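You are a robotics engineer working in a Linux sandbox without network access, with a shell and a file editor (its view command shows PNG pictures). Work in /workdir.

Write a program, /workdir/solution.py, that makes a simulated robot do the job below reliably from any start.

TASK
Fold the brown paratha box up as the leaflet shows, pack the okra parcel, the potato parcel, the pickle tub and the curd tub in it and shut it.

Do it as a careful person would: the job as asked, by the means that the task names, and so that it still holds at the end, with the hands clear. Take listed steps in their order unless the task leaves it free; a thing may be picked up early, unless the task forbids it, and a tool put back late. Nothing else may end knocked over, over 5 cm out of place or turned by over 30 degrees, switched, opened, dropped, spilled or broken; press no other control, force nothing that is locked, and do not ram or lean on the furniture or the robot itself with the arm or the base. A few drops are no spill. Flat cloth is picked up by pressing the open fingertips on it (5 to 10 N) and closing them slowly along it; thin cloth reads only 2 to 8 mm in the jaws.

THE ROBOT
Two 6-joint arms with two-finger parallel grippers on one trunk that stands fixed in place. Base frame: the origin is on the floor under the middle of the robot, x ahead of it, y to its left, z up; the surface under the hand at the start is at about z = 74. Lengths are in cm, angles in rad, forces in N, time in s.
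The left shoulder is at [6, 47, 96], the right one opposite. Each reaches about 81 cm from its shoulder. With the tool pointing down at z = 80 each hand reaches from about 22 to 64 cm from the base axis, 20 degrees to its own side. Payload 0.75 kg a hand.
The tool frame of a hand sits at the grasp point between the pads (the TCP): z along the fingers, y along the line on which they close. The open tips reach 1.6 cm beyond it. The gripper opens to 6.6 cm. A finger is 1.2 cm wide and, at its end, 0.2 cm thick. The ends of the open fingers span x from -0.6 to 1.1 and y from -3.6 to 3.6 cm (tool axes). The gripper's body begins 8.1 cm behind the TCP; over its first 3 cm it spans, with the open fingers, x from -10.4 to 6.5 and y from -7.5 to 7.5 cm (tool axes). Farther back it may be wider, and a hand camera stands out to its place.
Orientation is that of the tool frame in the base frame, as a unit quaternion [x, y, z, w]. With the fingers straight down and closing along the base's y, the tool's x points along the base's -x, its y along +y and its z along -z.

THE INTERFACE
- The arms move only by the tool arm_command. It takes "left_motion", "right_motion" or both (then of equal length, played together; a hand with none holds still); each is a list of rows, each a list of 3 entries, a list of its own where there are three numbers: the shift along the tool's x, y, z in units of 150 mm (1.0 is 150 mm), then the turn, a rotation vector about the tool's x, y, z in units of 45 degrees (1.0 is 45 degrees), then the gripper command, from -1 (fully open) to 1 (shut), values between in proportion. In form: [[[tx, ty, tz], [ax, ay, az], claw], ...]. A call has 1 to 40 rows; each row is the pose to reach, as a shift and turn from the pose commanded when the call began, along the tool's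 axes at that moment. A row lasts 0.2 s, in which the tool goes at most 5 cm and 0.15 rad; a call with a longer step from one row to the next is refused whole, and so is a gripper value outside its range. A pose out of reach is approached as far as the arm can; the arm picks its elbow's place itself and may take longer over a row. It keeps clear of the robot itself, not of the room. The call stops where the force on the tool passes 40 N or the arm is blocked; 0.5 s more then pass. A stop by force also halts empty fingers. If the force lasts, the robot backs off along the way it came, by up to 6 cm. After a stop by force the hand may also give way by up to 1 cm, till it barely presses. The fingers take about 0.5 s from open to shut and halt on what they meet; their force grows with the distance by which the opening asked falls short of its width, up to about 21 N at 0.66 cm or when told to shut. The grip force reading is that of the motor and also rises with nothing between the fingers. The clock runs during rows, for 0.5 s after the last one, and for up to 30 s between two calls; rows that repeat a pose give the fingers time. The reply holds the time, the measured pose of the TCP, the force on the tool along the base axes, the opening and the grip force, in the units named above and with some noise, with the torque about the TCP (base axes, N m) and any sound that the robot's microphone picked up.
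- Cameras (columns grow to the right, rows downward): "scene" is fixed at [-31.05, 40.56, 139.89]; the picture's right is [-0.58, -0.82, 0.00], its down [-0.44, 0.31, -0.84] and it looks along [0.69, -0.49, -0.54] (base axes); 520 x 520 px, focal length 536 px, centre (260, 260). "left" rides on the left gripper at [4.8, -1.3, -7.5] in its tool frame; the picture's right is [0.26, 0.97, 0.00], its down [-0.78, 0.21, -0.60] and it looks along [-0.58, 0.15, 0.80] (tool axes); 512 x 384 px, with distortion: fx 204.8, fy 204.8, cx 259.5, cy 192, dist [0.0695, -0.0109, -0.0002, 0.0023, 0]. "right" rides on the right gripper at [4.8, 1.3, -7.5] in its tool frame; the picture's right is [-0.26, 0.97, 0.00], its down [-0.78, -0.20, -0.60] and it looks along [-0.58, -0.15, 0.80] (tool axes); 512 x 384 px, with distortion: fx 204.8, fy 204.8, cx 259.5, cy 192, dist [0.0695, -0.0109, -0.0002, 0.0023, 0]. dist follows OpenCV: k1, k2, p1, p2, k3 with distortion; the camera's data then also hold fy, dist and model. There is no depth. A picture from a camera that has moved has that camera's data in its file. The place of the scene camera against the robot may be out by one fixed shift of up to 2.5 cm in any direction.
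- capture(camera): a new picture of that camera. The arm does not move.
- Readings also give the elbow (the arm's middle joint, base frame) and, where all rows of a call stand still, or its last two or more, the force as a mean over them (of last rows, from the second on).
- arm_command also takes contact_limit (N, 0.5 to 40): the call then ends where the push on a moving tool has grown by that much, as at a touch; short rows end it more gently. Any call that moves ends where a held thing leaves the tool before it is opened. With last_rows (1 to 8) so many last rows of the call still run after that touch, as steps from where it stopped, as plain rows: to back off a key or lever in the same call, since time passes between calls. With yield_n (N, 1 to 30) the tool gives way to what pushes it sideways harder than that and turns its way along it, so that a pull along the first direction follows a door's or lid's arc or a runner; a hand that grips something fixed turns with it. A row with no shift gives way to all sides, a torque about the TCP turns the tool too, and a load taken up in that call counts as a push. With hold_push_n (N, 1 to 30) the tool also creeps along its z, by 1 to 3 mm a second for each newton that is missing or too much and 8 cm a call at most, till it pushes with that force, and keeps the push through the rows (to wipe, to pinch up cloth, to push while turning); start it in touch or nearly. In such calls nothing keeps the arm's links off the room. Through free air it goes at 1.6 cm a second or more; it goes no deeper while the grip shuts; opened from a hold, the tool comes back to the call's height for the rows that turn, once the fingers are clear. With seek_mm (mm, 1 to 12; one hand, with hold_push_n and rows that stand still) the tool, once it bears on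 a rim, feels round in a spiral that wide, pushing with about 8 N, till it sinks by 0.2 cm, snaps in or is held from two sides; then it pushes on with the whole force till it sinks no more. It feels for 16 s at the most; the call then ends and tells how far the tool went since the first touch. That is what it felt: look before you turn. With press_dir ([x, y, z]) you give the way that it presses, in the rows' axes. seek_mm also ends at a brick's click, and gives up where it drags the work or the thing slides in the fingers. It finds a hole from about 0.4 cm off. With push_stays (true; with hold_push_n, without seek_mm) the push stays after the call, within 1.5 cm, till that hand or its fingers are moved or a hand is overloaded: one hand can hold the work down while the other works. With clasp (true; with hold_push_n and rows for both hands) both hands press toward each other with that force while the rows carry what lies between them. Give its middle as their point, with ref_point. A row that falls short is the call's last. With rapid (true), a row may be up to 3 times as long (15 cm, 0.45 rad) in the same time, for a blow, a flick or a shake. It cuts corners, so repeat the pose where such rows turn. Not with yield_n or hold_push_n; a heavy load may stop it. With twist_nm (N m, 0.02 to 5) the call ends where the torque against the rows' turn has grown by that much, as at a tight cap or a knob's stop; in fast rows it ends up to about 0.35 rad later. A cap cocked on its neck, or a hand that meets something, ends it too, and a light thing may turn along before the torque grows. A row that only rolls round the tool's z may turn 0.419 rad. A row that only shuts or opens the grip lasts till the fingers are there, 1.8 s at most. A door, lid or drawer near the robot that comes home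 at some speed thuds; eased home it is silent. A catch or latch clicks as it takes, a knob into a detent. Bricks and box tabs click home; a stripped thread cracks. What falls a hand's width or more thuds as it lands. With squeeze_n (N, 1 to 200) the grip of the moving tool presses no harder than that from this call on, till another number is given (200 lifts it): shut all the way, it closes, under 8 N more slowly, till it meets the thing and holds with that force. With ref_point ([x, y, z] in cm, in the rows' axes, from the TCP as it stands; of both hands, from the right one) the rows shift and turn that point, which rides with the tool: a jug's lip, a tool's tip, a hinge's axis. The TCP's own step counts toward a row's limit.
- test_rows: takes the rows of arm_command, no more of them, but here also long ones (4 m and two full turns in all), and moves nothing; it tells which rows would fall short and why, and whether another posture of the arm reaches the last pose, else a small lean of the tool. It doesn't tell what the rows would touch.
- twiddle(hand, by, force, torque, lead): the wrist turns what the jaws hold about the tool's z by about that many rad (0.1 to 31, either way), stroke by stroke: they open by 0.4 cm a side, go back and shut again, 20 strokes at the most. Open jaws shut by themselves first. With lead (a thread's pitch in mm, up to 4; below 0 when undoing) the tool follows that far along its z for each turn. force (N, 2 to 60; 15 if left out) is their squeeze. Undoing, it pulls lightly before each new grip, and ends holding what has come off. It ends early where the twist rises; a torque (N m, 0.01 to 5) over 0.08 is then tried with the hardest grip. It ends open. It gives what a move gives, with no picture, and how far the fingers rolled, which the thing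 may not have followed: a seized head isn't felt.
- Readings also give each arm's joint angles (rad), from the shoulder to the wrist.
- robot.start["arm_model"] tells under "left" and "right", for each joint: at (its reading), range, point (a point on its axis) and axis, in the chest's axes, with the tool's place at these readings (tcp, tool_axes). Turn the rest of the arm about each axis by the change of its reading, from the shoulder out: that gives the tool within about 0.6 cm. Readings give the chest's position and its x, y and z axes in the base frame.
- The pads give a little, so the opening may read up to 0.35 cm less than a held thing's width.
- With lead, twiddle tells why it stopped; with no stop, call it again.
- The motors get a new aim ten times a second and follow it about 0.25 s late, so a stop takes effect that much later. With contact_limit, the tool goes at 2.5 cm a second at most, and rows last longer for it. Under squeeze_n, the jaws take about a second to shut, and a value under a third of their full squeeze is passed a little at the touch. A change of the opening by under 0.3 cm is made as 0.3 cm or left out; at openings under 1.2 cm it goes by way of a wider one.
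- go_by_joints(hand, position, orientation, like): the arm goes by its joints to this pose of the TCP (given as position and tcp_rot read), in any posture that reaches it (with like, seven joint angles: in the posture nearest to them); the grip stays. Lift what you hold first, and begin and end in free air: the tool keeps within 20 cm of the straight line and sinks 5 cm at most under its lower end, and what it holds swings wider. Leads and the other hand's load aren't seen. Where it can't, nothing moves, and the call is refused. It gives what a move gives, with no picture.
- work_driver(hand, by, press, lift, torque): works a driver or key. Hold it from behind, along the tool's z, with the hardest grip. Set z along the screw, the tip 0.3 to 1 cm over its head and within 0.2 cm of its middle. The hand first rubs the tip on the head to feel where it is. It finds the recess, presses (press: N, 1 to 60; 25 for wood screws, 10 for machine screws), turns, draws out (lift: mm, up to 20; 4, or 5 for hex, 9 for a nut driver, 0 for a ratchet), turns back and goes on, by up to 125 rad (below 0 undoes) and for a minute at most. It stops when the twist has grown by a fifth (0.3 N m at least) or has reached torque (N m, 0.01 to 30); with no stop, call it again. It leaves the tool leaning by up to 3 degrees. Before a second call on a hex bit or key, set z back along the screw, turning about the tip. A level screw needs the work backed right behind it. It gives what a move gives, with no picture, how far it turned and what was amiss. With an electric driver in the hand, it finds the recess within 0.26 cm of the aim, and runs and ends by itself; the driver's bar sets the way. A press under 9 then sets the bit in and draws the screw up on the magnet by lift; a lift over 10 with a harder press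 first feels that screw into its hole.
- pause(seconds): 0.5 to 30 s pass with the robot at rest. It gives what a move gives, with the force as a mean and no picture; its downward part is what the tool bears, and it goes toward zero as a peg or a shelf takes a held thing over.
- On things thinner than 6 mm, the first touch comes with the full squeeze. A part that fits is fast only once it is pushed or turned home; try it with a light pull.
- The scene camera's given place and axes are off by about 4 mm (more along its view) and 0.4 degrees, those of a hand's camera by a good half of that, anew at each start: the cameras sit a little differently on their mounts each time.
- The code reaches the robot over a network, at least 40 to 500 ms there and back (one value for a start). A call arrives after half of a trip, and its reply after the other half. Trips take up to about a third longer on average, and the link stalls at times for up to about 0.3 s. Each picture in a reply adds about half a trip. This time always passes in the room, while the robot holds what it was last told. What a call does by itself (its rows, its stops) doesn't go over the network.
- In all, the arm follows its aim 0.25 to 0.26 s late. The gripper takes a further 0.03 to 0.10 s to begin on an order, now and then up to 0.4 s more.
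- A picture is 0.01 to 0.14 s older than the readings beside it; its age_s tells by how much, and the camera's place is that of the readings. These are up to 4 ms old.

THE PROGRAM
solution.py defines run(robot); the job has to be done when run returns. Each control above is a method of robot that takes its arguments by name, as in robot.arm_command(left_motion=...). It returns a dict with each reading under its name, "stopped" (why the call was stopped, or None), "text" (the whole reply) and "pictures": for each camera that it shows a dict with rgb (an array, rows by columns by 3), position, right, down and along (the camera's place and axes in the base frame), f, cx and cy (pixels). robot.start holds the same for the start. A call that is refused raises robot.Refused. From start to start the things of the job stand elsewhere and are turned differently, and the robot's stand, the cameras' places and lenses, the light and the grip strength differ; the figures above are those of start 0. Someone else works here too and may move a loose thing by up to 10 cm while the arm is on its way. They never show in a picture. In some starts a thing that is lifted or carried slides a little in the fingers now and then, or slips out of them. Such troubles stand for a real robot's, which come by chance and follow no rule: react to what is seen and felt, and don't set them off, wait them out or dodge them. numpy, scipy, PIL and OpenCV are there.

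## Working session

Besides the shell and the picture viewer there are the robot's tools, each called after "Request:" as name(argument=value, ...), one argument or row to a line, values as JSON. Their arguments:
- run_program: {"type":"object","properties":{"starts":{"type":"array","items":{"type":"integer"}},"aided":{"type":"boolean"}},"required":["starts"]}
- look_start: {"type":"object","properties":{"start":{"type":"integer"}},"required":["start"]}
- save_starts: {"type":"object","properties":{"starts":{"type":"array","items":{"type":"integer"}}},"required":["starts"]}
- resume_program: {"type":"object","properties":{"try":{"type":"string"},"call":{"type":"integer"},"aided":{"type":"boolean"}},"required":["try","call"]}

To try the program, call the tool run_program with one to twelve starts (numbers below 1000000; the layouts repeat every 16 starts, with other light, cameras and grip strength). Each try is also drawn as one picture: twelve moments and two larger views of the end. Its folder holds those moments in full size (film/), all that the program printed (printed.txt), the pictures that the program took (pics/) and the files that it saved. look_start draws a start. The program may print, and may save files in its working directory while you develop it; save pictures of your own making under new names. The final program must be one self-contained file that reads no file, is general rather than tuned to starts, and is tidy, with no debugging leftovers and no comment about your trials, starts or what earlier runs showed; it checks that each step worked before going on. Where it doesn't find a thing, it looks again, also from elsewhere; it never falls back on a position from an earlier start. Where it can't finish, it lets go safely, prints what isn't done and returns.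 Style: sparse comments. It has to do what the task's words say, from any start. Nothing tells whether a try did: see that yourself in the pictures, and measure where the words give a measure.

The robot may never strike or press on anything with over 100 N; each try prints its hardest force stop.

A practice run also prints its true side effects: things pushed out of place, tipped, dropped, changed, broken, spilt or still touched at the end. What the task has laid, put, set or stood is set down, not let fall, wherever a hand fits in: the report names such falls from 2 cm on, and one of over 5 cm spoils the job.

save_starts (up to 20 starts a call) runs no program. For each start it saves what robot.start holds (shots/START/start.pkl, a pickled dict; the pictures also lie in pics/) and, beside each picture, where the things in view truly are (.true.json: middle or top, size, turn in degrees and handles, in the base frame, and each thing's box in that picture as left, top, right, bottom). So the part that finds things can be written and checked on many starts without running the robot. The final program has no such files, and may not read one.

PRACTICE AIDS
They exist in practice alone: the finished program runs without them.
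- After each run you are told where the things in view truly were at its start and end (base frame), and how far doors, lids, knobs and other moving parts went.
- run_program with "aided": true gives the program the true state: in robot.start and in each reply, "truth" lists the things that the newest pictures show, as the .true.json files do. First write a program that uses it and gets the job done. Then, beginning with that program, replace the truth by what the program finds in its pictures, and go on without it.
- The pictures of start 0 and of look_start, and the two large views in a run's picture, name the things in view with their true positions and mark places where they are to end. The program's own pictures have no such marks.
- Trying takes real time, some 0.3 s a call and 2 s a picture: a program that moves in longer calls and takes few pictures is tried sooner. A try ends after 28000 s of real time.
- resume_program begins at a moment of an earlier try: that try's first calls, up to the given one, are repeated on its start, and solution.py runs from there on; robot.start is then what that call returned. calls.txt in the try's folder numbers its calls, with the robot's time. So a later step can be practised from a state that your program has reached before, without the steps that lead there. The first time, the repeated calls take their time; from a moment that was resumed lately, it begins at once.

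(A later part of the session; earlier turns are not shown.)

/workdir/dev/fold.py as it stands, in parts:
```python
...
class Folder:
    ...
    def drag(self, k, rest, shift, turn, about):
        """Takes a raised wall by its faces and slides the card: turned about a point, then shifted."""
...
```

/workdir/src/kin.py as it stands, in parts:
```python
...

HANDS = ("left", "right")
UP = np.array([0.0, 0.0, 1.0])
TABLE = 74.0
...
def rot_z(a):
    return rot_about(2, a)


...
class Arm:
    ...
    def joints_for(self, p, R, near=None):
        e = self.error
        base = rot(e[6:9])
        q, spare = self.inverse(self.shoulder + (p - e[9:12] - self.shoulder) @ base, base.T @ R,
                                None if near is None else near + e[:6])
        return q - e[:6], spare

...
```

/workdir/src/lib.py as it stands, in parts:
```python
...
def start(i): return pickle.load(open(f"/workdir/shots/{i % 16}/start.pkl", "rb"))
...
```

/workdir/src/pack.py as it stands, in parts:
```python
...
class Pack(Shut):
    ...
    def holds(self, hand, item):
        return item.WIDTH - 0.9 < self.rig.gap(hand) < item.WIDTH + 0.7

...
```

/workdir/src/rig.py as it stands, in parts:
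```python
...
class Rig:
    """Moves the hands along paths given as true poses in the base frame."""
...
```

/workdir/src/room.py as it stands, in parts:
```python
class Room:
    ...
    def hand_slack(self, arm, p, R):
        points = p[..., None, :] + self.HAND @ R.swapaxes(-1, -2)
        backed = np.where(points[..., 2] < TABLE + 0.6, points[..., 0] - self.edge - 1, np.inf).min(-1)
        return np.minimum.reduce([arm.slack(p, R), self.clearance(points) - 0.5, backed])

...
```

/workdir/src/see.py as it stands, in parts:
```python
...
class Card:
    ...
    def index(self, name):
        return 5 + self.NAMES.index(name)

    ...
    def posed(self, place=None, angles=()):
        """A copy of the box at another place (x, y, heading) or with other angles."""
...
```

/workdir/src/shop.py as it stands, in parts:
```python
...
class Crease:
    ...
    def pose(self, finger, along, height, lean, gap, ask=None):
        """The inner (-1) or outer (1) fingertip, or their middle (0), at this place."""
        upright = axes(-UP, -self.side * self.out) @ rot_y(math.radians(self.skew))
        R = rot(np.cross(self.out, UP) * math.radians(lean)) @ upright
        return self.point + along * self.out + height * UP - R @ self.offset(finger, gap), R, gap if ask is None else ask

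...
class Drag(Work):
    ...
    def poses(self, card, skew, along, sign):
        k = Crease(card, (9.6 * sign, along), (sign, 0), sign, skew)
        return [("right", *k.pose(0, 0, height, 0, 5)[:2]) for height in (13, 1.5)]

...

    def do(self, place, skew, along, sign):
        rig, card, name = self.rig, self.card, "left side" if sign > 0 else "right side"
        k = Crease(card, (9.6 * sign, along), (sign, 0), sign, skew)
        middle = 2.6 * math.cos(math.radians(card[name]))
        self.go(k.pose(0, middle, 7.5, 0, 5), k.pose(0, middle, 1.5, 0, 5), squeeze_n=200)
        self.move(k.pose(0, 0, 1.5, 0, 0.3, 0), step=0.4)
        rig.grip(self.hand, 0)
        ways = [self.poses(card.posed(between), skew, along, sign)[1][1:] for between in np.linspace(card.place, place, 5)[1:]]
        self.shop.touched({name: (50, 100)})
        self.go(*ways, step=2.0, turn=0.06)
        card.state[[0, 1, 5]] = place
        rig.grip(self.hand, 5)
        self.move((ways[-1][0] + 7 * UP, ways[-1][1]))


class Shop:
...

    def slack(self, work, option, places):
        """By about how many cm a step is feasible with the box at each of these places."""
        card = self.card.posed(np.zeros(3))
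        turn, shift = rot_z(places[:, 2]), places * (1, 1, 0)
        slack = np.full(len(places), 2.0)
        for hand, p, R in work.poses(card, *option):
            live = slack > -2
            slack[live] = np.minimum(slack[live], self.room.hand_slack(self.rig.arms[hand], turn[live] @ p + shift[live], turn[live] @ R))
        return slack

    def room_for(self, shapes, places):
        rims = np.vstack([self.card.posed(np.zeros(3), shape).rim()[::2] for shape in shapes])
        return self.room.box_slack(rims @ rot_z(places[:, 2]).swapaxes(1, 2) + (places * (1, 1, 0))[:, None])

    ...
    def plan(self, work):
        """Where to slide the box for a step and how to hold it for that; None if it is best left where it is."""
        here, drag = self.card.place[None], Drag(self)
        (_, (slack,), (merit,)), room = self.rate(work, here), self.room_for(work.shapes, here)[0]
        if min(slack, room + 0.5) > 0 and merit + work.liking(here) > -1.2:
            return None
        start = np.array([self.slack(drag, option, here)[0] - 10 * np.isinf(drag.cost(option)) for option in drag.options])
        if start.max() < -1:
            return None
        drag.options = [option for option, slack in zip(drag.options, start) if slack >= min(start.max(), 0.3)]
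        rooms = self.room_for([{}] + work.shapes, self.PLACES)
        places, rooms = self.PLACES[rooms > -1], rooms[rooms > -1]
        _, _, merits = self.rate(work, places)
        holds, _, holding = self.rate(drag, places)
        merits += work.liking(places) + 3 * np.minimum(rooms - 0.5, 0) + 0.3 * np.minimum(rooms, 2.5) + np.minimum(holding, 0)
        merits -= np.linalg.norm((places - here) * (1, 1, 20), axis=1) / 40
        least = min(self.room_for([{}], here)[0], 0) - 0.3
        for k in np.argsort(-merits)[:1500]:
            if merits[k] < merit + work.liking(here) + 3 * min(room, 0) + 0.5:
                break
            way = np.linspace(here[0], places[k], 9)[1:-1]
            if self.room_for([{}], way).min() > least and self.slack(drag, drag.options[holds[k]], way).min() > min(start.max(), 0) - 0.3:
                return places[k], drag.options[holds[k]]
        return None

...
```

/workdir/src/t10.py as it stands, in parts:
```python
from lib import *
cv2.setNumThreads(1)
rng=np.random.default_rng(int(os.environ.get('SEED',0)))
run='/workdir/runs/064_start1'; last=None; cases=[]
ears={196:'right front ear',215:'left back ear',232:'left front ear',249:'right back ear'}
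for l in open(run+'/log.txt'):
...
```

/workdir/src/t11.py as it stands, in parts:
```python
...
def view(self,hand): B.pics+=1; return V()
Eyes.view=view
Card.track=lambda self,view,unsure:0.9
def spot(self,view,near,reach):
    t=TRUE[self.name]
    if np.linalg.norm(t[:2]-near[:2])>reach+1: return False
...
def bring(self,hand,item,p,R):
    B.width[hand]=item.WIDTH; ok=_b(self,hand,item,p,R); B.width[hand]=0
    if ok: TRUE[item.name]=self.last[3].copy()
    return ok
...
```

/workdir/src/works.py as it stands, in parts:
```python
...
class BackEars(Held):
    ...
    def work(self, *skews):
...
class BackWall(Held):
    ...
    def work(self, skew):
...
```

```bash
cd /workdir/src; sed -i 's/    B.width\[hand\]=item.WIDTH; ok=_b/    B.width[hand]=B.r[hand+"_finger_gap"]=item.WIDTH; ok=_b/' t11.py; time python3 t11.py 0,2,3,4,5,7,8,13 2>&1 | cut -c1-200
```

```text
Traceback (most recent call last):
  File "job.py", line 24, in sides
    self.easiest_first([Fold(self.shop, name + " side", (9.6 * s, 0), (s, 0), s, 5.19, 158, 77, (2, -2, -5, 5))
    ~~~~~~~~~~~~~~~~~~^^^^^^^^^^^^^^^^^^^^^^^^^^^^^^^^^^^^^^^^^^^^^^^^^^^^^^^^^^^^^^^^^^^^^^^^^^^^^^^^^^^^^^^^^
  File "job.py", line 20, in easiest_first
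    shop.carry_out(work)
    ~~~~~~~~~~~~~~^^^^^^
  File "shop.py", line 262, in carry_out
    raise Trouble("could not " + work.title)
lib.Trouble: could not fold the right side
Traceback (most recent call last):
  File "job.py", line 24, in sides
    self.easiest_first([Fold(self.shop, name + " side", (9.6 * s, 0), (s, 0), s, 5.19, 158, 77, (2, -2, -5, 5))
    ~~~~~~~~~~~~~~~~~~^^^^^^^^^^^^^^^^^^^^^^^^^^^^^^^^^^^^^^^^^^^^^^^^^^^^^^^^^^^^^^^^^^^^^^^^^^^^^^^^^^^^^^^^^
  File "job.py", line 20, in easiest_first
    shop.carry_out(work)
    ~~~~~~~~~~~~~~^^^^^^
  File "shop.py", line 262, in carry_out
    raise Trouble("could not " + work.title)
lib.Trouble: could not fold the right side
Traceback (most recent call last):
  File "job.py", line 24, in sides
    self.easiest_first([Fold(self.shop, name + " side", (9.6 * s, 0), (s, 0), s, 5.19, 158, 77, (2, -2, -5, 5))
    ~~~~~~~~~~~~~~~~~~^^^^^^^^^^^^^^^^^^^^^^^^^^^^^^^^^^^^^^^^^^^^^^^^^^^^^^^^^^^^^^^^^^^^^^^^^^^^^^^^^^^^^^^^^
  File "job.py", line 20, in easiest_first
    shop.carry_out(work)
    ~~~~~~~~~~~~~~^^^^^^
  File "shop.py", line 262, in carry_out
    raise Trouble("could not " + work.title)
lib.Trouble: could not fold the right side
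0 [ 30.64 -18.85 -36.57]
    fold the right side (20, 5) slack 0.4 room -7.7 -> [ 39. -16. -12.] (0, 0, 1) 0.8s
    fold the inner wall (0, -2) slack -1.3 room 2.7 -> [ 38. -17.  -4.] (0, 0, 1) 0.8s
    wall over and latch it (-25, 12) slack -3.0 room 5.0 -> [ 36. -16. -28.] (0, 0, 1) 0.8s
    fold the left lid wing (20, 2) slack -1.1 room 4.2 -> [ 41.  -5. -24.] (0, 0, -1) 1.0s
    fold the lid flap (10, 0) slack 2.0 room -0.1 0.0s
    fold the lid flap (10, 0) slack 2.0 room -0.1 0.0s
    old the right lid wing (20, 2) slack -3.0 room -2.9 -> [41. -5. -4.] (0, 0, -1) 0.9s
    raise the back wall (-25, 0) slack -4.3 room 2.7 -> [ 36. -14.  16.] (0, -5, 1) 0.7s
    pack the box (0,) slack 2.0 room 5.5 -> [ 34. -32.   8.] (0, 0, 1) 0.6s
      route okra parcel left (0, 0) [ 43.9   25.2   74.4  146.01] [28.  0. 74.  0.] 0.2s
      route okra parcel right (0, 0) [ 28.     0.    74.   180.01] [ 34.81 -37.74  74.2   98.03] 0.0s
      route potato parcel left (0, 0) [ 40.2  19.5  74.4 -32. ] [28.  0. 74.  0.] 0.2s
      route potato parcel right (0, 0) [ 28.     0.    74.   180.01] [ 33.99 -31.95  74.2   98.03] 0.0s
      route pickle tub left (0, 0) [54.4 18.8 74.4 57. ] [34. -2. 74. 30.] 0.2s
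      route pickle tub right (0, 0) [ 34.    -2.    74.   150.01] [ 36.9  -26.04  74.2  158.03] 0.0s
      route curd tub left (0, 0) [50.5 12.7 74.4 57. ] [34. -2. 74. 30.] 0.2s
      route curd tub right (0, 0) [ 34.    -2.    74.   150.01] [ 29.57 -27.07  74.2  158.03] 0.0s
   sides 199/767/15 ears 60/384/8 inner_wall 50/232/4 front_wall 33/128/3 roll 57/197/4 lid_flaps 131/578/11 back_ears 27/133/3 back_wall 38/172/4 pack 163/646/19 shut 20/157/3
2 [ 35.12 -37.     3.26]
    fold the left side (20, 2) slack 1.6 room -0.5 0.0s
    fold the left side (20, 2) slack 1.6 room -0.5 0.0s
    fold the left side (20, 2) slack 1.6 room -0.5 0.0s
    fold the right side (0, -5) slack -2.2 room -0.5 -> [ 41. -34.   0.] (0, 0, 1) 0.6s
    wall over and latch it (-25, 12) slack -2.8 room 2.6 -> [ 34. -20.   4.] (0, 0, 1) 0.5s
      LIMIT 327 left [31.35 -9.49 76.57] -0.3 [ 1.3   1.24  0.53 -0.52  1.32  1.49] ['roll', 'carry_out', 'do', 'move', 'move']
      LIMIT 334 left [31.35 -9.49 76.57] -0.3 [ 1.3   1.24  0.53 -0.52  1.32  1.49] ['<module>', 'roll', 'carry_out', 'do', 'grip']
    old the right lid wing (-20, -2) slack -0.4 room 3.6 -> [ 35. -34.  12.] (0, 0, 1) 0.6s
      LIMIT 453 right [ 41.52 -56.16  71.91] -1.8 [-0.48  0.6   2.13  0.99  0.52 -3.18] ['carry_out', 'do', 'bend', 'bear', 'move']
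      LIMIT 454 right [ 40.54 -55.57  71.14] -8.5 [-0.54  0.63  2.23  1.41  0.56 -3.66] ['carry_out', 'do', 'bend', 'bear', 'move']
      LIMIT 455 right [ 40.02 -55.47  70.9 ] -14.5 [-0.61  0.69  2.3   1.75  0.7  -4.09] ['carry_out', 'do', 'bend', 'bear', 'move']
      LIMIT 456 right [ 39.38 -55.44  70.41] -14.7 [-0.62  0.7   2.31  1.75  0.7  -4.11] ['carry_out', 'do', 'bend', 'bear', 'move']
      LIMIT 457 right [ 38.81 -55.4   70.  ] -14.9 [-0.63  0.71  2.32  1.75  0.7  -4.12] ['carry_out', 'do', 'bend', 'bear', 'move']
      LIMIT 458 right [ 38.22 -55.35  69.58] -15.0 [-0.64  0.72  2.33  1.76  0.69 -4.12] ['carry_out', 'do', 'bend', 'bear', 'move']
      LIMIT 459 right [ 38.2  -55.68  70.03] -14.9 [-0.65  0.7   2.33  1.74  0.68 -4.12] ['<module>', 'lid_flaps', 'easiest_first', 'carry_out', 'do']
    t the back ears square (-35, -12, 25) slack -15.3 room 5.0 -> [ 33. -18.  -4.] (0, 0, 1) 0.9s
    pack the box (0,) slack 2.0 room 3.0 -> [ 33. -32.  -4.] (0, 0, 1) 0.5s
      route okra parcel right (12, 0) [ 44.2    1.4   74.4  369.03] [ 32.59 -37.79  74.2   86.  ] 0.0s
      route potato parcel right (24, 10) [ 43.     8.1   74.4  371.03] [ 33.   -31.95  74.2   86.  ] 0.0s
      route pickle tub right (0, 0) [ 32.1   -1.    74.4  160.01] [ 37.08 -26.77  74.2  146.  ] 0.0s
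      route curd tub right (0, 0) [ 30.8    6.1   74.4  220.02] [ 29.69 -26.25  74.2  146.  ] 0.0s
      LIMIT 590 right [30.29  5.6  91.63] -0.0 [ 1.16  1.12  0.2  -0.06  1.86 -1.13] ['carry_out', 'do', 'fetch', 'fly', 'fly']
   sides 140/576/10 ears 60/384/8 inner_wall 51/229/4 front_wall 33/122/3 roll 54/200/4 lid_flaps 123/536/10 back_ears 40/176/4 back_wall 24/114/2 pack 84/318/11 shut 19/158/3
3 [ 36.28 -30.27  12.94]
     in the right back ear (0, 1) slack 0.3 room 0.6 0.0s
    in the right front ear (0, 1) slack -0.5 room 0.6 -> [ 38. -30.   0.] (0, 0, 1) 0.2s
    wall over and latch it (-25, 12) slack -2.2 room 5.1 -> [ 33. -20.   0.] (0, 0, 1) 0.6s
    fold the left lid wing (20, 2) slack -1.9 room 3.1 -> [ 34. -40.  20.] (0, 0, 1) 0.6s
      LIMIT 393 right [ 43.96 -61.98  71.07] -1.9 [-0.55  0.65  2.02  0.96  0.44 -3.19] ['carry_out', 'do', 'bend', 'bear', 'move']
      LIMIT 394 right [ 42.71 -61.93  70.04] -8.8 [-0.62  0.69  2.11  1.41  0.48 -3.68] ['carry_out', 'do', 'bend', 'bear', 'move']
      LIMIT 395 right [ 41.93 -62.27  69.55] -14.5 [-0.7   0.74  2.17  1.76  0.62 -4.09] ['carry_out', 'do', 'bend', 'bear', 'move']
      LIMIT 396 right [ 41.21 -62.35  68.99] -14.7 [-0.71  0.75  2.18  1.76  0.61 -4.11] ['carry_out', 'do', 'bend', 'bear', 'move']
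      LIMIT 397 right [ 40.56 -62.41  68.51] -14.8 [-0.72  0.76  2.19  1.77  0.61 -4.11] ['carry_out', 'do', 'bend', 'bear', 'move']
      LIMIT 398 right [ 39.9  -62.46  68.03] -15.0 [-0.73  0.77  2.19  1.77  0.61 -4.12] ['carry_out', 'do', 'bend', 'bear', 'move']
      LIMIT 399 right [ 39.89 -62.77  68.53] -14.9 [-0.74  0.76  2.2   1.75  0.6  -4.12] ['<module>', 'lid_flaps', 'easiest_first', 'carry_out', 'do']
    t the back ears square (-12, -12, 25) slack -22.0 room 3.0 -> [ 33. -18.  -4.] (0, 0, 1) 0.9s
    pack the box (0,) slack 2.0 room 2.0 -> [ 33. -32.  -4.] (0, 0, 1) 0.5s
      route okra parcel right (0, 0) [ 37.1    1.5   74.4  114.01] [ 32.59 -37.79  74.2   86.  ] 0.0s
      route potato parcel right (24, 0) [ 43.2    4.3   74.4  296.02] [ 33.   -31.95  74.2   86.  ] 0.0s
      route pickle tub right (24, 0) [ 31.7   12.6   74.4  355.03] [ 37.08 -26.77  74.2  146.  ] 0.0s
      route curd tub left (0, 0) [38.3 15.6 74.4 55. ] [30. -6. 74. 30.] 0.2s
      route curd tub right (0, 0) [ 30.    -6.    74.   150.01] [ 29.69 -26.25  74.2  146.  ] 0.0s
   sides 101/450/8 ears 73/437/9 inner_wall 51/231/4 front_wall 33/121/3 roll 57/204/4 lid_flaps 152/641/12 back_ears 37/180/4 back_wall 24/116/2 pack 108/454/13 shut 18/157/3
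4 [ 42.96 -26.1   -5.82]
    fold the right side (0, 5) slack -0.7 room 4.9 -> [ 46. -28.  -8.] (0, 0, 1) 1.0s
  
5 [ 49.79 -27.42   9.14]
    fold the right side (0, -2) slack 0.2 room 0.2 0.0s
  
7 [ 33.42 -26.09 -24.88]
    fold the right side (20, 5) slack 0.2 room -3.9 -> [ 39. -28. -16.] (0, 0, 1) 0.8s
  
8 [ 42.32 -11.48 -15.59]
    fold the left side (0, -2) slack 2.0 room -2.0 0.1s
    fold the left side (0, -2) slack 2.0 room -2.0 0.1s
    fold the right side (0, -2) slack 1.7 room -2.0 -> [ 41. -17. -16.] (0, 0, 1) 1.1s
    fold the inner wall (-20, -2) slack -2.1 room 4.8 -> [ 41. -18.  -4.] (0, 0, 1) 1.3s
    wall over and latch it (-25, 12) slack -4.5 room 11.0 -> [ 37. -18. -24.] (0, 0, 1) 1.1s
    fold the left lid wing (20, 2) slack 0.2 room 5.7 0.0s
    fold the left lid wing (20, 2) slack 0.2 room 5.7 0.0s
      LIMIT 388 right [ 29.13 -43.55  74.25] -0.0 [ 0.82  0.59  2.56 -1.38  0.83  1.17] ['carry_out', 'do', 'bend', 'bear', 'move']
      LIMIT 389 right [ 28.89 -43.49  74.05] -0.2 [ 0.82  0.59  2.57 -1.38  0.82  1.17] ['carry_out', 'do', 'bend', 'bear', 'move']
      LIMIT 390 right [ 28.6  -43.38  73.75] -0.5 [ 0.83  0.6   2.57 -1.38  0.82  1.18] ['carry_out', 'do', 'bend', 'bear', 'move']
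      LIMIT 391 right [ 28.3  -43.26  73.43] -0.8 [ 0.84  0.62  2.57 -1.37  0.81  1.19] ['carry_out', 'do', 'bend', 'bear', 'move']
      LIMIT 392 right [ 28.18 -42.79  73.61] -0.9 [ 0.85  0.6   2.57 -1.35  0.8   1.18] ['<module>', 'lid_flaps', 'easiest_first', 'carry_out', 'do']
    fold the lid flap (0, 2) slack -1.3 room -4.1 -> [ 39. -18.  -8.] (0, 0, 1) 1.7s
    old the right lid wing (0, 2) slack -2.5 room 2.8 -> [ 44. -18.   4.] (0, 0, 1) 1.6s
    t the back ears square (-25, -12, 25) slack -2.7 room 8.9 -> [ 43. -14.   0.] (0, 0, 1) 2.3s
    pack the box (-12,) slack -2.4 room 9.1 -> Traceback (most recent call last):
  File "job.py", line 24, in sides
    self.easiest_first([Fold(self.shop, name + " side", (9.6 * s, 0), (s, 0), s, 5.19, 158, 77, (2, -2, -5, 5))
    ~~~~~~~~~~~~~~~~~~^^^^^^^^^^^^^^^^^^^^^^^^^^^^^^^^^^^^^^^^^^^^^^^^^^^^^^^^^^^^^^^^^^^^^^^^^^^^^^^^^^^^^^^^^
                        for name, s in (("left", 1), ("right", -1))])
                        ^^^^^^^^^^^^^^^^^^^^^^^^^^^^^^^^^^^^^^^^^^^^^
  File "job.py", line 20, in easiest_first
    shop.carry_out(work)
    ~~~~~~~~~~~~~~^^^^^^
  File "shop.py", line 262, in carry_out
    raise Trouble("could not " + work.title)
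lib.Trouble: could not fold the right side
[ 43. -32.   0.] (0, 0, 1) 1.0s
      route okra parcel left (0, 0) [ 57.1   20.8   74.4  416.03] [30.  0. 74.  0.] 0.2s
      route okra parcel right (0, 0) [ 30.     0.    74.   180.01] [ 43.   -37.8   74.2   90.01] 0.0s
      route potato parcel left (0, 0) [ 51.4   24.6   74.4  418.03] [30.  0. 74.  0.] 0.2s
      route potato parcel right (0, 0) [ 30.     0.    74.   180.01] [ 43.   -31.95  74.2   90.01] 0.0s
      route pickle tub left (0, 0) [ 50.6   10.4   74.4  417.03] [34.  2. 74. 30.] 0.2s
      route pickle tub right (0, 0) [ 34.     2.    74.   150.01] [ 46.7  -26.5   74.2  150.01] 0.0s
      route curd tub left (0, 0) [ 44.6   14.4   74.4  417.03] [34.  2. 74. 30.] 0.2s
      route curd tub right (0, 0) [ 34.     2.    74.   150.01] [ 39.3  -26.5   74.2  150.01] 0.0s
   sides 156/627/14 ears 60/384/8 inner_wall 50/233/4 front_wall 33/129/3 roll 57/198/4 lid_flaps 170/714/14 back_ears 40/170/4 back_wall 24/112/2 pack 175/639/19 shut 21/159/3
13 [ 39.83 -15.18   9.98]
    fold the left side (0, 2) slack 1.9 room -1.6 0.1s
    fold the left side (0, 2) slack 2.0 room -1.6 0.1s
    fold the right side (0, -2) slack 2.0 room -1.6 -> [ 40. -18.   0.] (0, 0, 1) 0.9s
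  
real	0m43.342s
user	0m41.135s
sys	0m2.396s
```

```bash
cd /workdir/src; python3 - <<'EOF'
import re
s=open('shop.py').read()
old=s[s.index("    def slack(self, work, option, places):"):s.index("    def room_for(")]
new='''    def reach(self, poses, places):
        """By about how many cm the hands can pass through these poses, shifted and turned by each of the places."""
        turn, shift = rot_z(places[:, 2]), places * (1, 1, 0)
        slack, spins = np.full(len(places), 2.0), {hand: np.zeros(len(places)) for hand in HANDS}
        for hand, p, R in poses:
            live, arm = slack > -2, self.rig.arms[hand]
            p, R = turn[live] @ p + shift[live], turn[live] @ R
            spin = arm.joints_for(p, R)[0][:, 5]
            wound, spins[hand][live] = np.abs(spin - spins[hand][live]) > math.pi, spin
            slack[live] = np.minimum(slack[live], np.where(wound, -5, self.room.hand_slack(arm, p, R)))
        return slack

    def slack(self, work, option, places):
        return self.reach(work.poses(self.card.posed(np.zeros(3)), *option), places)

'''
s=s.replace(old,new)
old=s[s.index("            way = np.linspace(here[0], places[k], 9)"):s.index("        return None\n\n    def vantage")]
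new='''            way, hold = np.linspace(here[0], places[k], 9), drag.options[holds[k]]
            if self.room_for([{}], way[1:]).min() > least:
                if self.reach(drag.along(way, hold), np.zeros((1, 3))) > min(start.max(), 0) - 0.3:
                    return places[k], hold
'''
s=s.replace(old,new)
s=s.replace('''    def do(self, place, skew, along, sign):
''','''    def along(self, places, option):
        return [self.poses(self.card.posed(place), *option)[1] for place in places]

    def do(self, place, skew, along, sign):
''')
s=s.replace('''        ways = [self.poses(card.posed(between), skew, along, sign)[1][1:] for between in np.linspace(card.place, place, 5)[1:]]
''','''        ways = [pose[1:] for pose in self.along(np.linspace(card.place, place, 5)[1:], (skew, along, sign))]
''')
open('shop.py','w').write(s)
s=open('t11.py').read()
s=s.replace("Eyes.view=view\n","Eyes.view=view\nArm.give=lambda *a:np.zeros(6)\nRig.FRICTION=Rig.FRICTION*0\n")
open('t11.py','w').write(s)
s=open('kin.py').read()
s=s.replace('''
HANDS = ("left", "right")''','''
cv2.setNumThreads(1)

HANDS = ("left", "right")''')
open('kin.py','w').write(s)
EOF
time python3 -u t11.py 0,2,3,4,5,7,8,13 2>&1 | cut -c1-200
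```

```text
0 [ 30.64 -18.85 -36.57]
    fold the right side (20, 5) slack 0.4 room -7.7 -> [ 39. -16. -12.] (0, 0, 1) 0.9s
    fold the inner wall (0, -2) slack -1.3 room 2.7 -> [ 38. -17.  -4.] (0, 0, 1) 0.9s
    wall over and latch it (-25, 12) slack -3.0 room 5.0 -> [ 36. -16. -28.] (0, 0, 1) 0.9s
    fold the left lid wing (20, 2) slack -1.1 room 4.2 -> [ 41.  -5. -24.] (0, 0, -1) 1.1s
    fold the lid flap (10, 0) slack 2.0 room -0.1 0.0s
    fold the lid flap (10, 0) slack 2.0 room -0.1 0.0s
    old the right lid wing (20, 2) slack -3.0 room -2.9 -> [41. -5. -4.] (0, 0, -1) 1.0s
    raise the back wall (-25, 0) slack -4.3 room 2.7 -> [ 36. -14.  16.] (0, -5, 1) 0.8s
    pack the box (0,) slack 2.0 room 5.5 -> [ 34. -32.   8.] (0, 0, 1) 0.8s
      route okra parcel left (0, 0) [ 43.9   25.2   74.4  146.01] [28.  0. 74.  0.] 0.2s
      route okra parcel right (0, 0) [ 28.     0.    74.   180.01] [ 34.81 -37.74  74.2   98.03] 0.0s
      route potato parcel left (0, 0) [ 40.2  19.5  74.4 -32. ] [28.  0. 74.  0.] 0.2s
      route potato parcel right (0, 0) [ 28.     0.    74.   180.01] [ 33.99 -31.95  74.2   98.03] 0.0s
      route pickle tub left (0, 0) [54.4 18.8 74.4 57. ] [34. -2. 74. 30.] 0.2s
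      route pickle tub right (0, 0) [ 34.    -2.    74.   150.01] [ 36.9  -26.04  74.2  158.03] 0.0s
      route curd tub left (0, 0) [50.5 12.7 74.4 57. ] [34. -2. 74. 30.] 0.2s
      route curd tub right (0, 0) [ 34.    -2.    74.   150.01] [ 29.57 -27.07  74.2  158.03] 0.0s
   sides 77/399/8 ears 48/372/8 inner_wall 41/232/5 front_wall 21/100/3 roll 42/181/4 lid_flaps 94/514/11 back_ears 15/121/3 back_wall 23/157/4 pack 97/580/19 shut 16/153/3
2 [ 35.12 -37.     3.26]
    fold the left side (20, 2) slack 1.6 room -0.5 0.1s
    fold the left side (20, 2) slack 1.6 room -0.5 0.1s
    fold the left side (20, 2) slack 1.6 room -0.5 0.1s
    fold the right side (0, -5) slack -2.2 room -0.5 -> [ 41. -34.   0.] (0, 0, 1) 0.6s
    wall over and latch it (-25, 12) slack -2.8 room 2.6 -> [ 34. -20.   4.] (0, 0, 1) 0.6s
      LIMIT 214 left [31.7  -9.53 76.96] -0.2 [ 1.3   1.23  0.54 -0.53  1.31  1.49] ['roll', 'carry_out', 'do', 'move', 'move']
      LIMIT 218 left [31.7  -9.53 76.96] -0.2 [ 1.3   1.23  0.54 -0.53  1.31  1.49] ['<module>', 'roll', 'carry_out', 'do', 'grip']
    old the right lid wing (-20, -2) slack -0.4 room 3.6 -> [ 35. -34.  12.] (0, 0, 1) 0.7s
    fold the left lid wing (10, 2) slack -2.1 room 5.0 -> [ 40. -18. -16.] (0, 0, 1) 0.6s
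    pack the box (-12,) slack -1.6 room 2.5 -> [ 40. -32. -16.] (0, 0, 1) 0.6s
      route okra parcel right (12, 0) [ 44.2    1.4   74.4  369.03] [ 38.4  -37.57  74.2   73.96] 0.0s
      route potato parcel right (24, 10) [ 43.     8.1   74.4  371.03] [ 40.01 -31.95  74.2   73.96] 0.0s
      route pickle tub right (0, 0) [ 32.1   -1.    74.4  160.01] [ 45.08 -27.74  74.2  133.97] 0.0s
      route curd tub right (0, 0) [ 30.8    6.1   74.4  220.02] [ 37.96 -25.69  74.2  133.97] 0.0s
      LIMIT 387 right [30.46  5.63 91.61] -0.0 [ 1.15  1.12  0.2  -0.05  1.86 -1.13] ['carry_out', 'do', 'fetch', 'fly', 'fly']
   sides 77/410/8 ears 48/372/8 inner_wall 34/186/4 front_wall 21/101/3 roll 42/187/4 lid_flaps 94/499/11 back_ears 15/127/3 back_wall 15/105/2 pack 51/290/11 shut 16/157/3
3 [ 36.28 -30.27  12.94]
     in the right back ear (0, 1) slack 0.3 room 0.6 0.0s
    in the right front ear (0, 1) slack -0.5 room 0.6 -> [ 38. -30.   0.] (0, 0, 1) 0.3s
    wall over and latch it (-25, 12) slack -2.2 room 5.1 -> [ 33. -20.   0.] (0, 0, 1) 0.6s
    fold the left lid wing (20, 2) slack -1.9 room 3.1 -> [ 39. -20. -16.] (0, 0, 1) 0.6s
    old the right lid wing (20, 2) slack -2.8 room -1.2 -> [ 41. -28.   8.] (0, 0, 1) 0.8s
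    t the back ears square (-35, -12, 25) slack -9.7 room 2.6 -> [ 34. -18.  -8.] (0, 0, 1) 1.0s
    pack the box (0,) slack 2.0 room 1.8 -> [ 35. -32.  -8.] (0, 0, 1) 0.5s
      route okra parcel right (0, 0) [ 37.1    1.5   74.4  114.01] [ 34.19 -37.74  74.2   81.98] 0.0s
      route potato parcel right (24, 0) [ 43.2    4.3   74.4  296.02] [ 35.01 -31.95  74.2   81.98] 0.0s
      route pickle tub right (24, 0) [ 31.7   12.6   74.4  355.03] [ 39.43 -27.07  74.2  141.99] 0.0s
      route curd tub left (0, 0) [38.3 15.6 74.4 55. ] [30. -6. 74. 30.] 0.1s
      route curd tub right (0, 0) [ 30.    -6.    74.   150.01] [ 32.1  -26.04  74.2  141.99] 0.0s
   sides 71/394/8 ears 55/419/9 inner_wall 34/186/4 front_wall 21/100/3 roll 42/188/4 lid_flaps 94/495/11 back_ears 22/158/4 back_wall 15/106/2 pack 63/408/13 shut 16/155/3
4 [ 42.96 -26.1   -5.82]
    fold the right side (0, 5) slack -0.7 room 4.9 -> [ 46. -28.  -8.] (0, 0, 1) 1.0s
    wall over and latch it (-25, 12) slack -4.3 room 8.3 -> [ 37. -18. -28.] (0, 0, 1) 1.1s
    fold the left lid wing (-10, -2) slack -3.1 room 2.1 -> [ 50. -14. -40.] (0, 0, 1) 1.5s
    fold the lid flap (-20, -2) slack -2.1 room 1.5 -> [ 51. -14. -24.] (0, 0, -1) 1.5s
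    old the right lid wing (-10, 2) slack -0.8 room 3.3 -> [ 52. -14. -12.] (0, 0, -1) 1.1s
    raise the back wall (-25, 0) slack -3.1 room 2.7 -> [ 39. -14.  12.] (0, 0, -1) 1.3s
    pack the box (-12,) slack 2.0 room 5.7 -> [ 39. -32.   4.] (0, 0, 1) 1.0s
      route okra parcel left (24, 10) [ 63.8   14.5   74.4  238.02] [ 38.     2.    74.   330.02] 0.2s
      route okra parcel right (0, 0) [ 38.     2.    74.   510.04] [ 39.41 -37.79  74.2   94.02] 0.0s
      LIMIT 383 right [37.85  3.03 92.34] -0.0 [ 0.99  1.1   0.2   0.04  1.8  -0.07] ['carry_out', 'do', 'fetch', 'fly', 'fly']
      route potato parcel left (-12, 0) [ 58.    18.1   74.4  419.03] [34. -8. 74.  0.] 0.2s
      route potato parcel right (0, 0) [ 34.    -8.    74.   180.01] [ 39.   -31.95  74.2   94.02] 0.0s
      route pickle tub left (24, 0) [ 57.6    3.9   74.4  209.02] [34.    4.   74.   90.01] 0.2s
      route pickle tub right (0, 0) [ 34.     4.    74.   150.01] [ 42.31 -26.25  74.2  154.02] 0.0s
      route curd tub left (-12, 0) [ 51.4    7.7   74.4  419.03] [34. -2. 74. 30.] 0.2s
      route curd tub right (0, 0) [ 34.    -2.    74.   150.01] [ 34.92 -26.77  74.2  154.02] 0.0s
   sides 77/405/8 ears 48/366/8 inner_wall 34/185/4 front_wall 21/101/3 roll 42/182/4 lid_flaps 101/542/12 back_ears 15/125/3 back_wall 23/156/4 pack 98/628/19 shut 16/154/3
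5 [ 49.79 -27.42   9.14]
    fold the left side (10, -2) slack -0.2 room 0.2 -> [ 48. -30. -16.] (0, 0, -1) 1.3s
    wall over and latch it (-25, 12) slack -4.9 room 9.3 -> [ 37. -18. -24.] (0, 0, 1) 1.0s
    fold the left lid wing (-10, -2) slack -2.1 room 2.5 -> [ 43. -17. -24.] (0, 0, 1) 1.4s
    fold the lid flap (0, 2) slack -0.3 room 1.9 -> [ 44. -18. -16.] (0, 0, 1) 1.5s
    old the right lid wing (-10, 2) slack -5.3 room 3.5 -> [ 49. -18.  -8.] (0, 0, -1) 1.2s
    t the back ears square (-35, -12, 25) slack -2.1 room 2.8 -> [ 38. -17. -12.] (0, 0, -1) 2.3s
    pack the box (-12,) slack -0.1 room 3.2 -> [ 38. -32.  -8.] (0, 0, 1) 1.1s
      route okra parcel left (24, 0) [ 58.     9.8   74.4  226.02] [ 34.     4.    74.   180.01] 0.1s
      route okra parcel right (0, 0) [ 34.     4.    74.   180.01] [ 37.19 -37.74  74.2   81.98] 0.0s
      route potato parcel left (0, 0) [ 53.    14.4   74.4  408.03] [34.  0. 74.  0.] 0.1s
      route potato parcel right (0, 0) [ 34.     0.    74.   180.01] [ 38.01 -31.95  74.2   81.98] 0.0s
      route pickle tub right (24, 0) [ 49.8    0.6   74.4  347.03] [ 42.43 -27.07  74.2  141.99] 0.0s
      route curd tub right (24, 0) [ 44.5    5.5   74.4  287.02] [ 35.1  -26.04  74.2  141.99] 0.0s
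   sides 78/415/9 ears 48/372/8 inner_wall 34/185/4 front_wall 21/100/3 roll 42/183/4 lid_flaps 101/532/12 back_ears 22/158/4 back_wall 15/105/2 pack 73/472/15 shut 16/156/3
7 [ 33.42 -26.09 -24.88]
    fold the right side (20, 5) slack 0.2 room -3.9 -> [ 39. -28. -16.] (0, 0, 1) 0.7s
    wall over and latch it (-25, 12) slack -2.3 room 8.4 -> [ 35. -20. -28.] (0, 0, 1) 0.7s
    fold the left lid wing (0, 2) slack -2.0 room 3.4 -> [ 42. -17. -28.] (0, 0, 1) 1.1s
    fold the lid flap (10, 0) slack 2.0 room -1.2 -> [ 45. -17. -16.] (0, 0, 1) 1.0s
    raise the back wall (-25, -12) slack -1.6 room 3.5 -> [ 35. -16.   8.] (0, 0, 1) 1.0s
    pack the box (0,) slack 2.0 room 2.5 -> [ 35. -32.   8.] (0, 0, 1) 0.6s
      route okra parcel left (0, 0) [ 48.6   15.2   74.4  449.03] [28.  0. 74.  0.] 0.2s
      route okra parcel right (0, 0) [ 28.     0.    74.   180.01] [ 35.81 -37.74  74.2   98.03] 0.0s
      route potato parcel left (0, 0) [41.8  15.3  74.4  91.01] [28.  0. 74.  0.] 0.2s
      route potato parcel right (0, 0) [ 28.     0.    74.   180.01] [ 34.99 -31.95  74.2   98.03] 0.0s
      route pickle tub right (24, 0) [ 48.7    2.9   74.4  300.02] [ 37.9  -26.04  74.2  158.03] 0.0s
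      route curd tub right (-12, 0) [ 41.5    3.    74.4  510.04] [ 30.57 -27.07  74.2  188.04] 0.0s
   sides 77/404/8 ears 48/372/8 inner_wall 34/185/4 front_wall 21/100/3 roll 42/177/4 lid_flaps 94/503/11 back_ears 15/127/3 back_wall 23/157/4 pack 73/450/15 shut 16/159/3
8 [ 42.32 -11.48 -15.59]
    fold the left side (0, -2) slack 2.0 room -2.0 0.1s
    fold the left side (0, -2) slack 2.0 room -2.0 0.1s
    fold the left side (0, -2) slack 2.0 room -2.0 0.1s
    fold the right side (0, -2) slack 1.7 room -2.0 -> [ 41. -17. -16.] (0, 0, 1) 1.3s
    fold the inner wall (-20, -2) slack -2.1 room 4.8 -> [ 41. -18.  -4.] (0, 0, 1) 1.3s
    wall over and latch it (-25, 12) slack -4.5 room 11.0 -> [ 37. -18. -24.] (0, 0, 1) 1.2s
    fold the left lid wing (20, 2) slack 0.2 room 5.7 0.0s
    fold the left lid wing (20, 2) slack 0.2 room 5.7 0.0s
    fold the lid flap (0, 2) slack -1.3 room -4.1 -> [ 39. -18.  -8.] (0, 0, 1) 1.6s
    old the right lid wing (0, 2) slack -2.5 room 2.8 -> [ 44. -18.   4.] (0, 0, 1) 1.6s
    t the back ears square (-25, -12, 25) slack -2.7 room 8.9 -> [ 43. -14.   0.] (0, 0, 1) 2.4s
    pack the box (-12,) slack -2.4 room 9.1 -> [ 43. -32.   0.] (0, 0, 1) 1.0s
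      route okra parcel left (0, 0) [ 57.1   20.8   74.4  416.03] [30.  0. 74.  0.] 0.2s
      route okra parcel right (0, 0) [ 30.     0.    74.   180.01] [ 43.   -37.8   74.2   90.01] 0.0s
      route potato parcel left (0, 0) [ 51.4   24.6   74.4  418.03] [30.  0. 74.  0.] 0.2s
      route potato parcel right (0, 0) [ 30.     0.    74.   180.01] [ 43.   -31.95  74.2   90.01] 0.0s
      route pickle tub left (0, 0) [ 50.6   10.4   74.4  417.03] [34.  2. 74. 30.] 0.2s
      route pickle tub right (0, 0) [ 34.     2.    74.   150.01] [ 46.7  -26.5   74.2  150.01] 0.0s
      route curd tub left (0, 0) [ 44.6   14.4   74.4  417.03] [34.  2. 74. 30.] 0.2s
      route curd tub right (0, 0) [ 34.     2.    74.   150.01] [ 39.3  -26.5   74.2  150.01] 0.0s
   sides 77/400/8 ears 48/372/8 inner_wall 41/232/5 front_wall 21/100/3 roll 42/182/4 lid_flaps 94/510/11 back_ears 22/152/4 back_wall 15/103/2 pack 97/561/19 shut 16/154/3
13 [ 39.83 -15.18   9.98]
    fold the left side (0, 2) slack 1.9 room -1.6 0.1s
    fold the left side (0, 2) slack 2.0 room -1.6 0.1s
    fold the left side (0, 2) slack 2.0 room -1.6 0.1s
    fold the right side (0, -2) slack 2.0 room -1.6 -> [ 40. -18.   0.] (0, 0, 1) 1.0s
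    wall over and latch it (-25, 12) slack -4.0 room 7.5 -> [ 37. -18. -28.] (0, 0, 1) 0.9s
    fold the left lid wing (20, 2) slack -0.1 room 5.4 -> [ 43. -10. -28.] (0, 0, 1) 1.5s
    fold the lid flap (10, 0) slack 2.0 room -0.2 0.0s
    fold the lid flap (10, 0) slack 2.0 room -0.2 0.0s
    old the right lid wing (20, 2) slack -2.4 room -2.5 -> [ 44. -10. -12.] (0, 0, -1) 1.1s
    raise the back wall (-25, -12) slack -4.4 room 3.3 -> [ 37. -11.  24.] (0, 0, -1) 1.1s
    pack the box (0,) slack 0.9 room 3.3 -> [ 33. -32.   8.] (0, 0, 1) 0.8s
      route okra parcel left (0, 0) [36.   13.5  74.4  81.01] [28. -2. 74.  0.] 0.2s
      route okra parcel right (0, 0) [ 28.    -2.    74.   180.01] [ 33.81 -37.74  74.2   98.03] 0.0s
      route potato parcel left (0, 0) [42.7  12.6  74.4  83.01] [28. -2. 74.  0.] 0.2s
      route potato parcel right (0, 0) [ 28.    -2.    74.   180.01] [ 32.99 -31.95  74.2   98.03] 0.0s
      route pickle tub left (0, 0) [37.4 25.7 74.4 52. ] [34. -2. 74. 30.] 0.2s
      route pickle tub right (0, 0) [ 34.    -2.    74.   150.01] [ 35.9  -26.04  74.2  158.03] 0.0s
      route curd tub left (0, 0) [44.6 24.8 74.4 52. ] [34. -2. 74. 30.] 0.2s
      route curd tub right (0, 0) [ 34.    -2.    74.   150.01] [ 28.57 -27.07  74.2  158.03] 0.0s
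   sides 77/402/8 ears 48/366/8 inner_wall 34/185/4 front_wall 21/100/3 roll 42/187/4 lid_flaps 94/512/11 back_ears 15/123/3 back_wall 23/159/4 pack 97/550/19 shut 16/154/3
real	1m19.483s
user	1m15.319s
sys	0m4.357s
```

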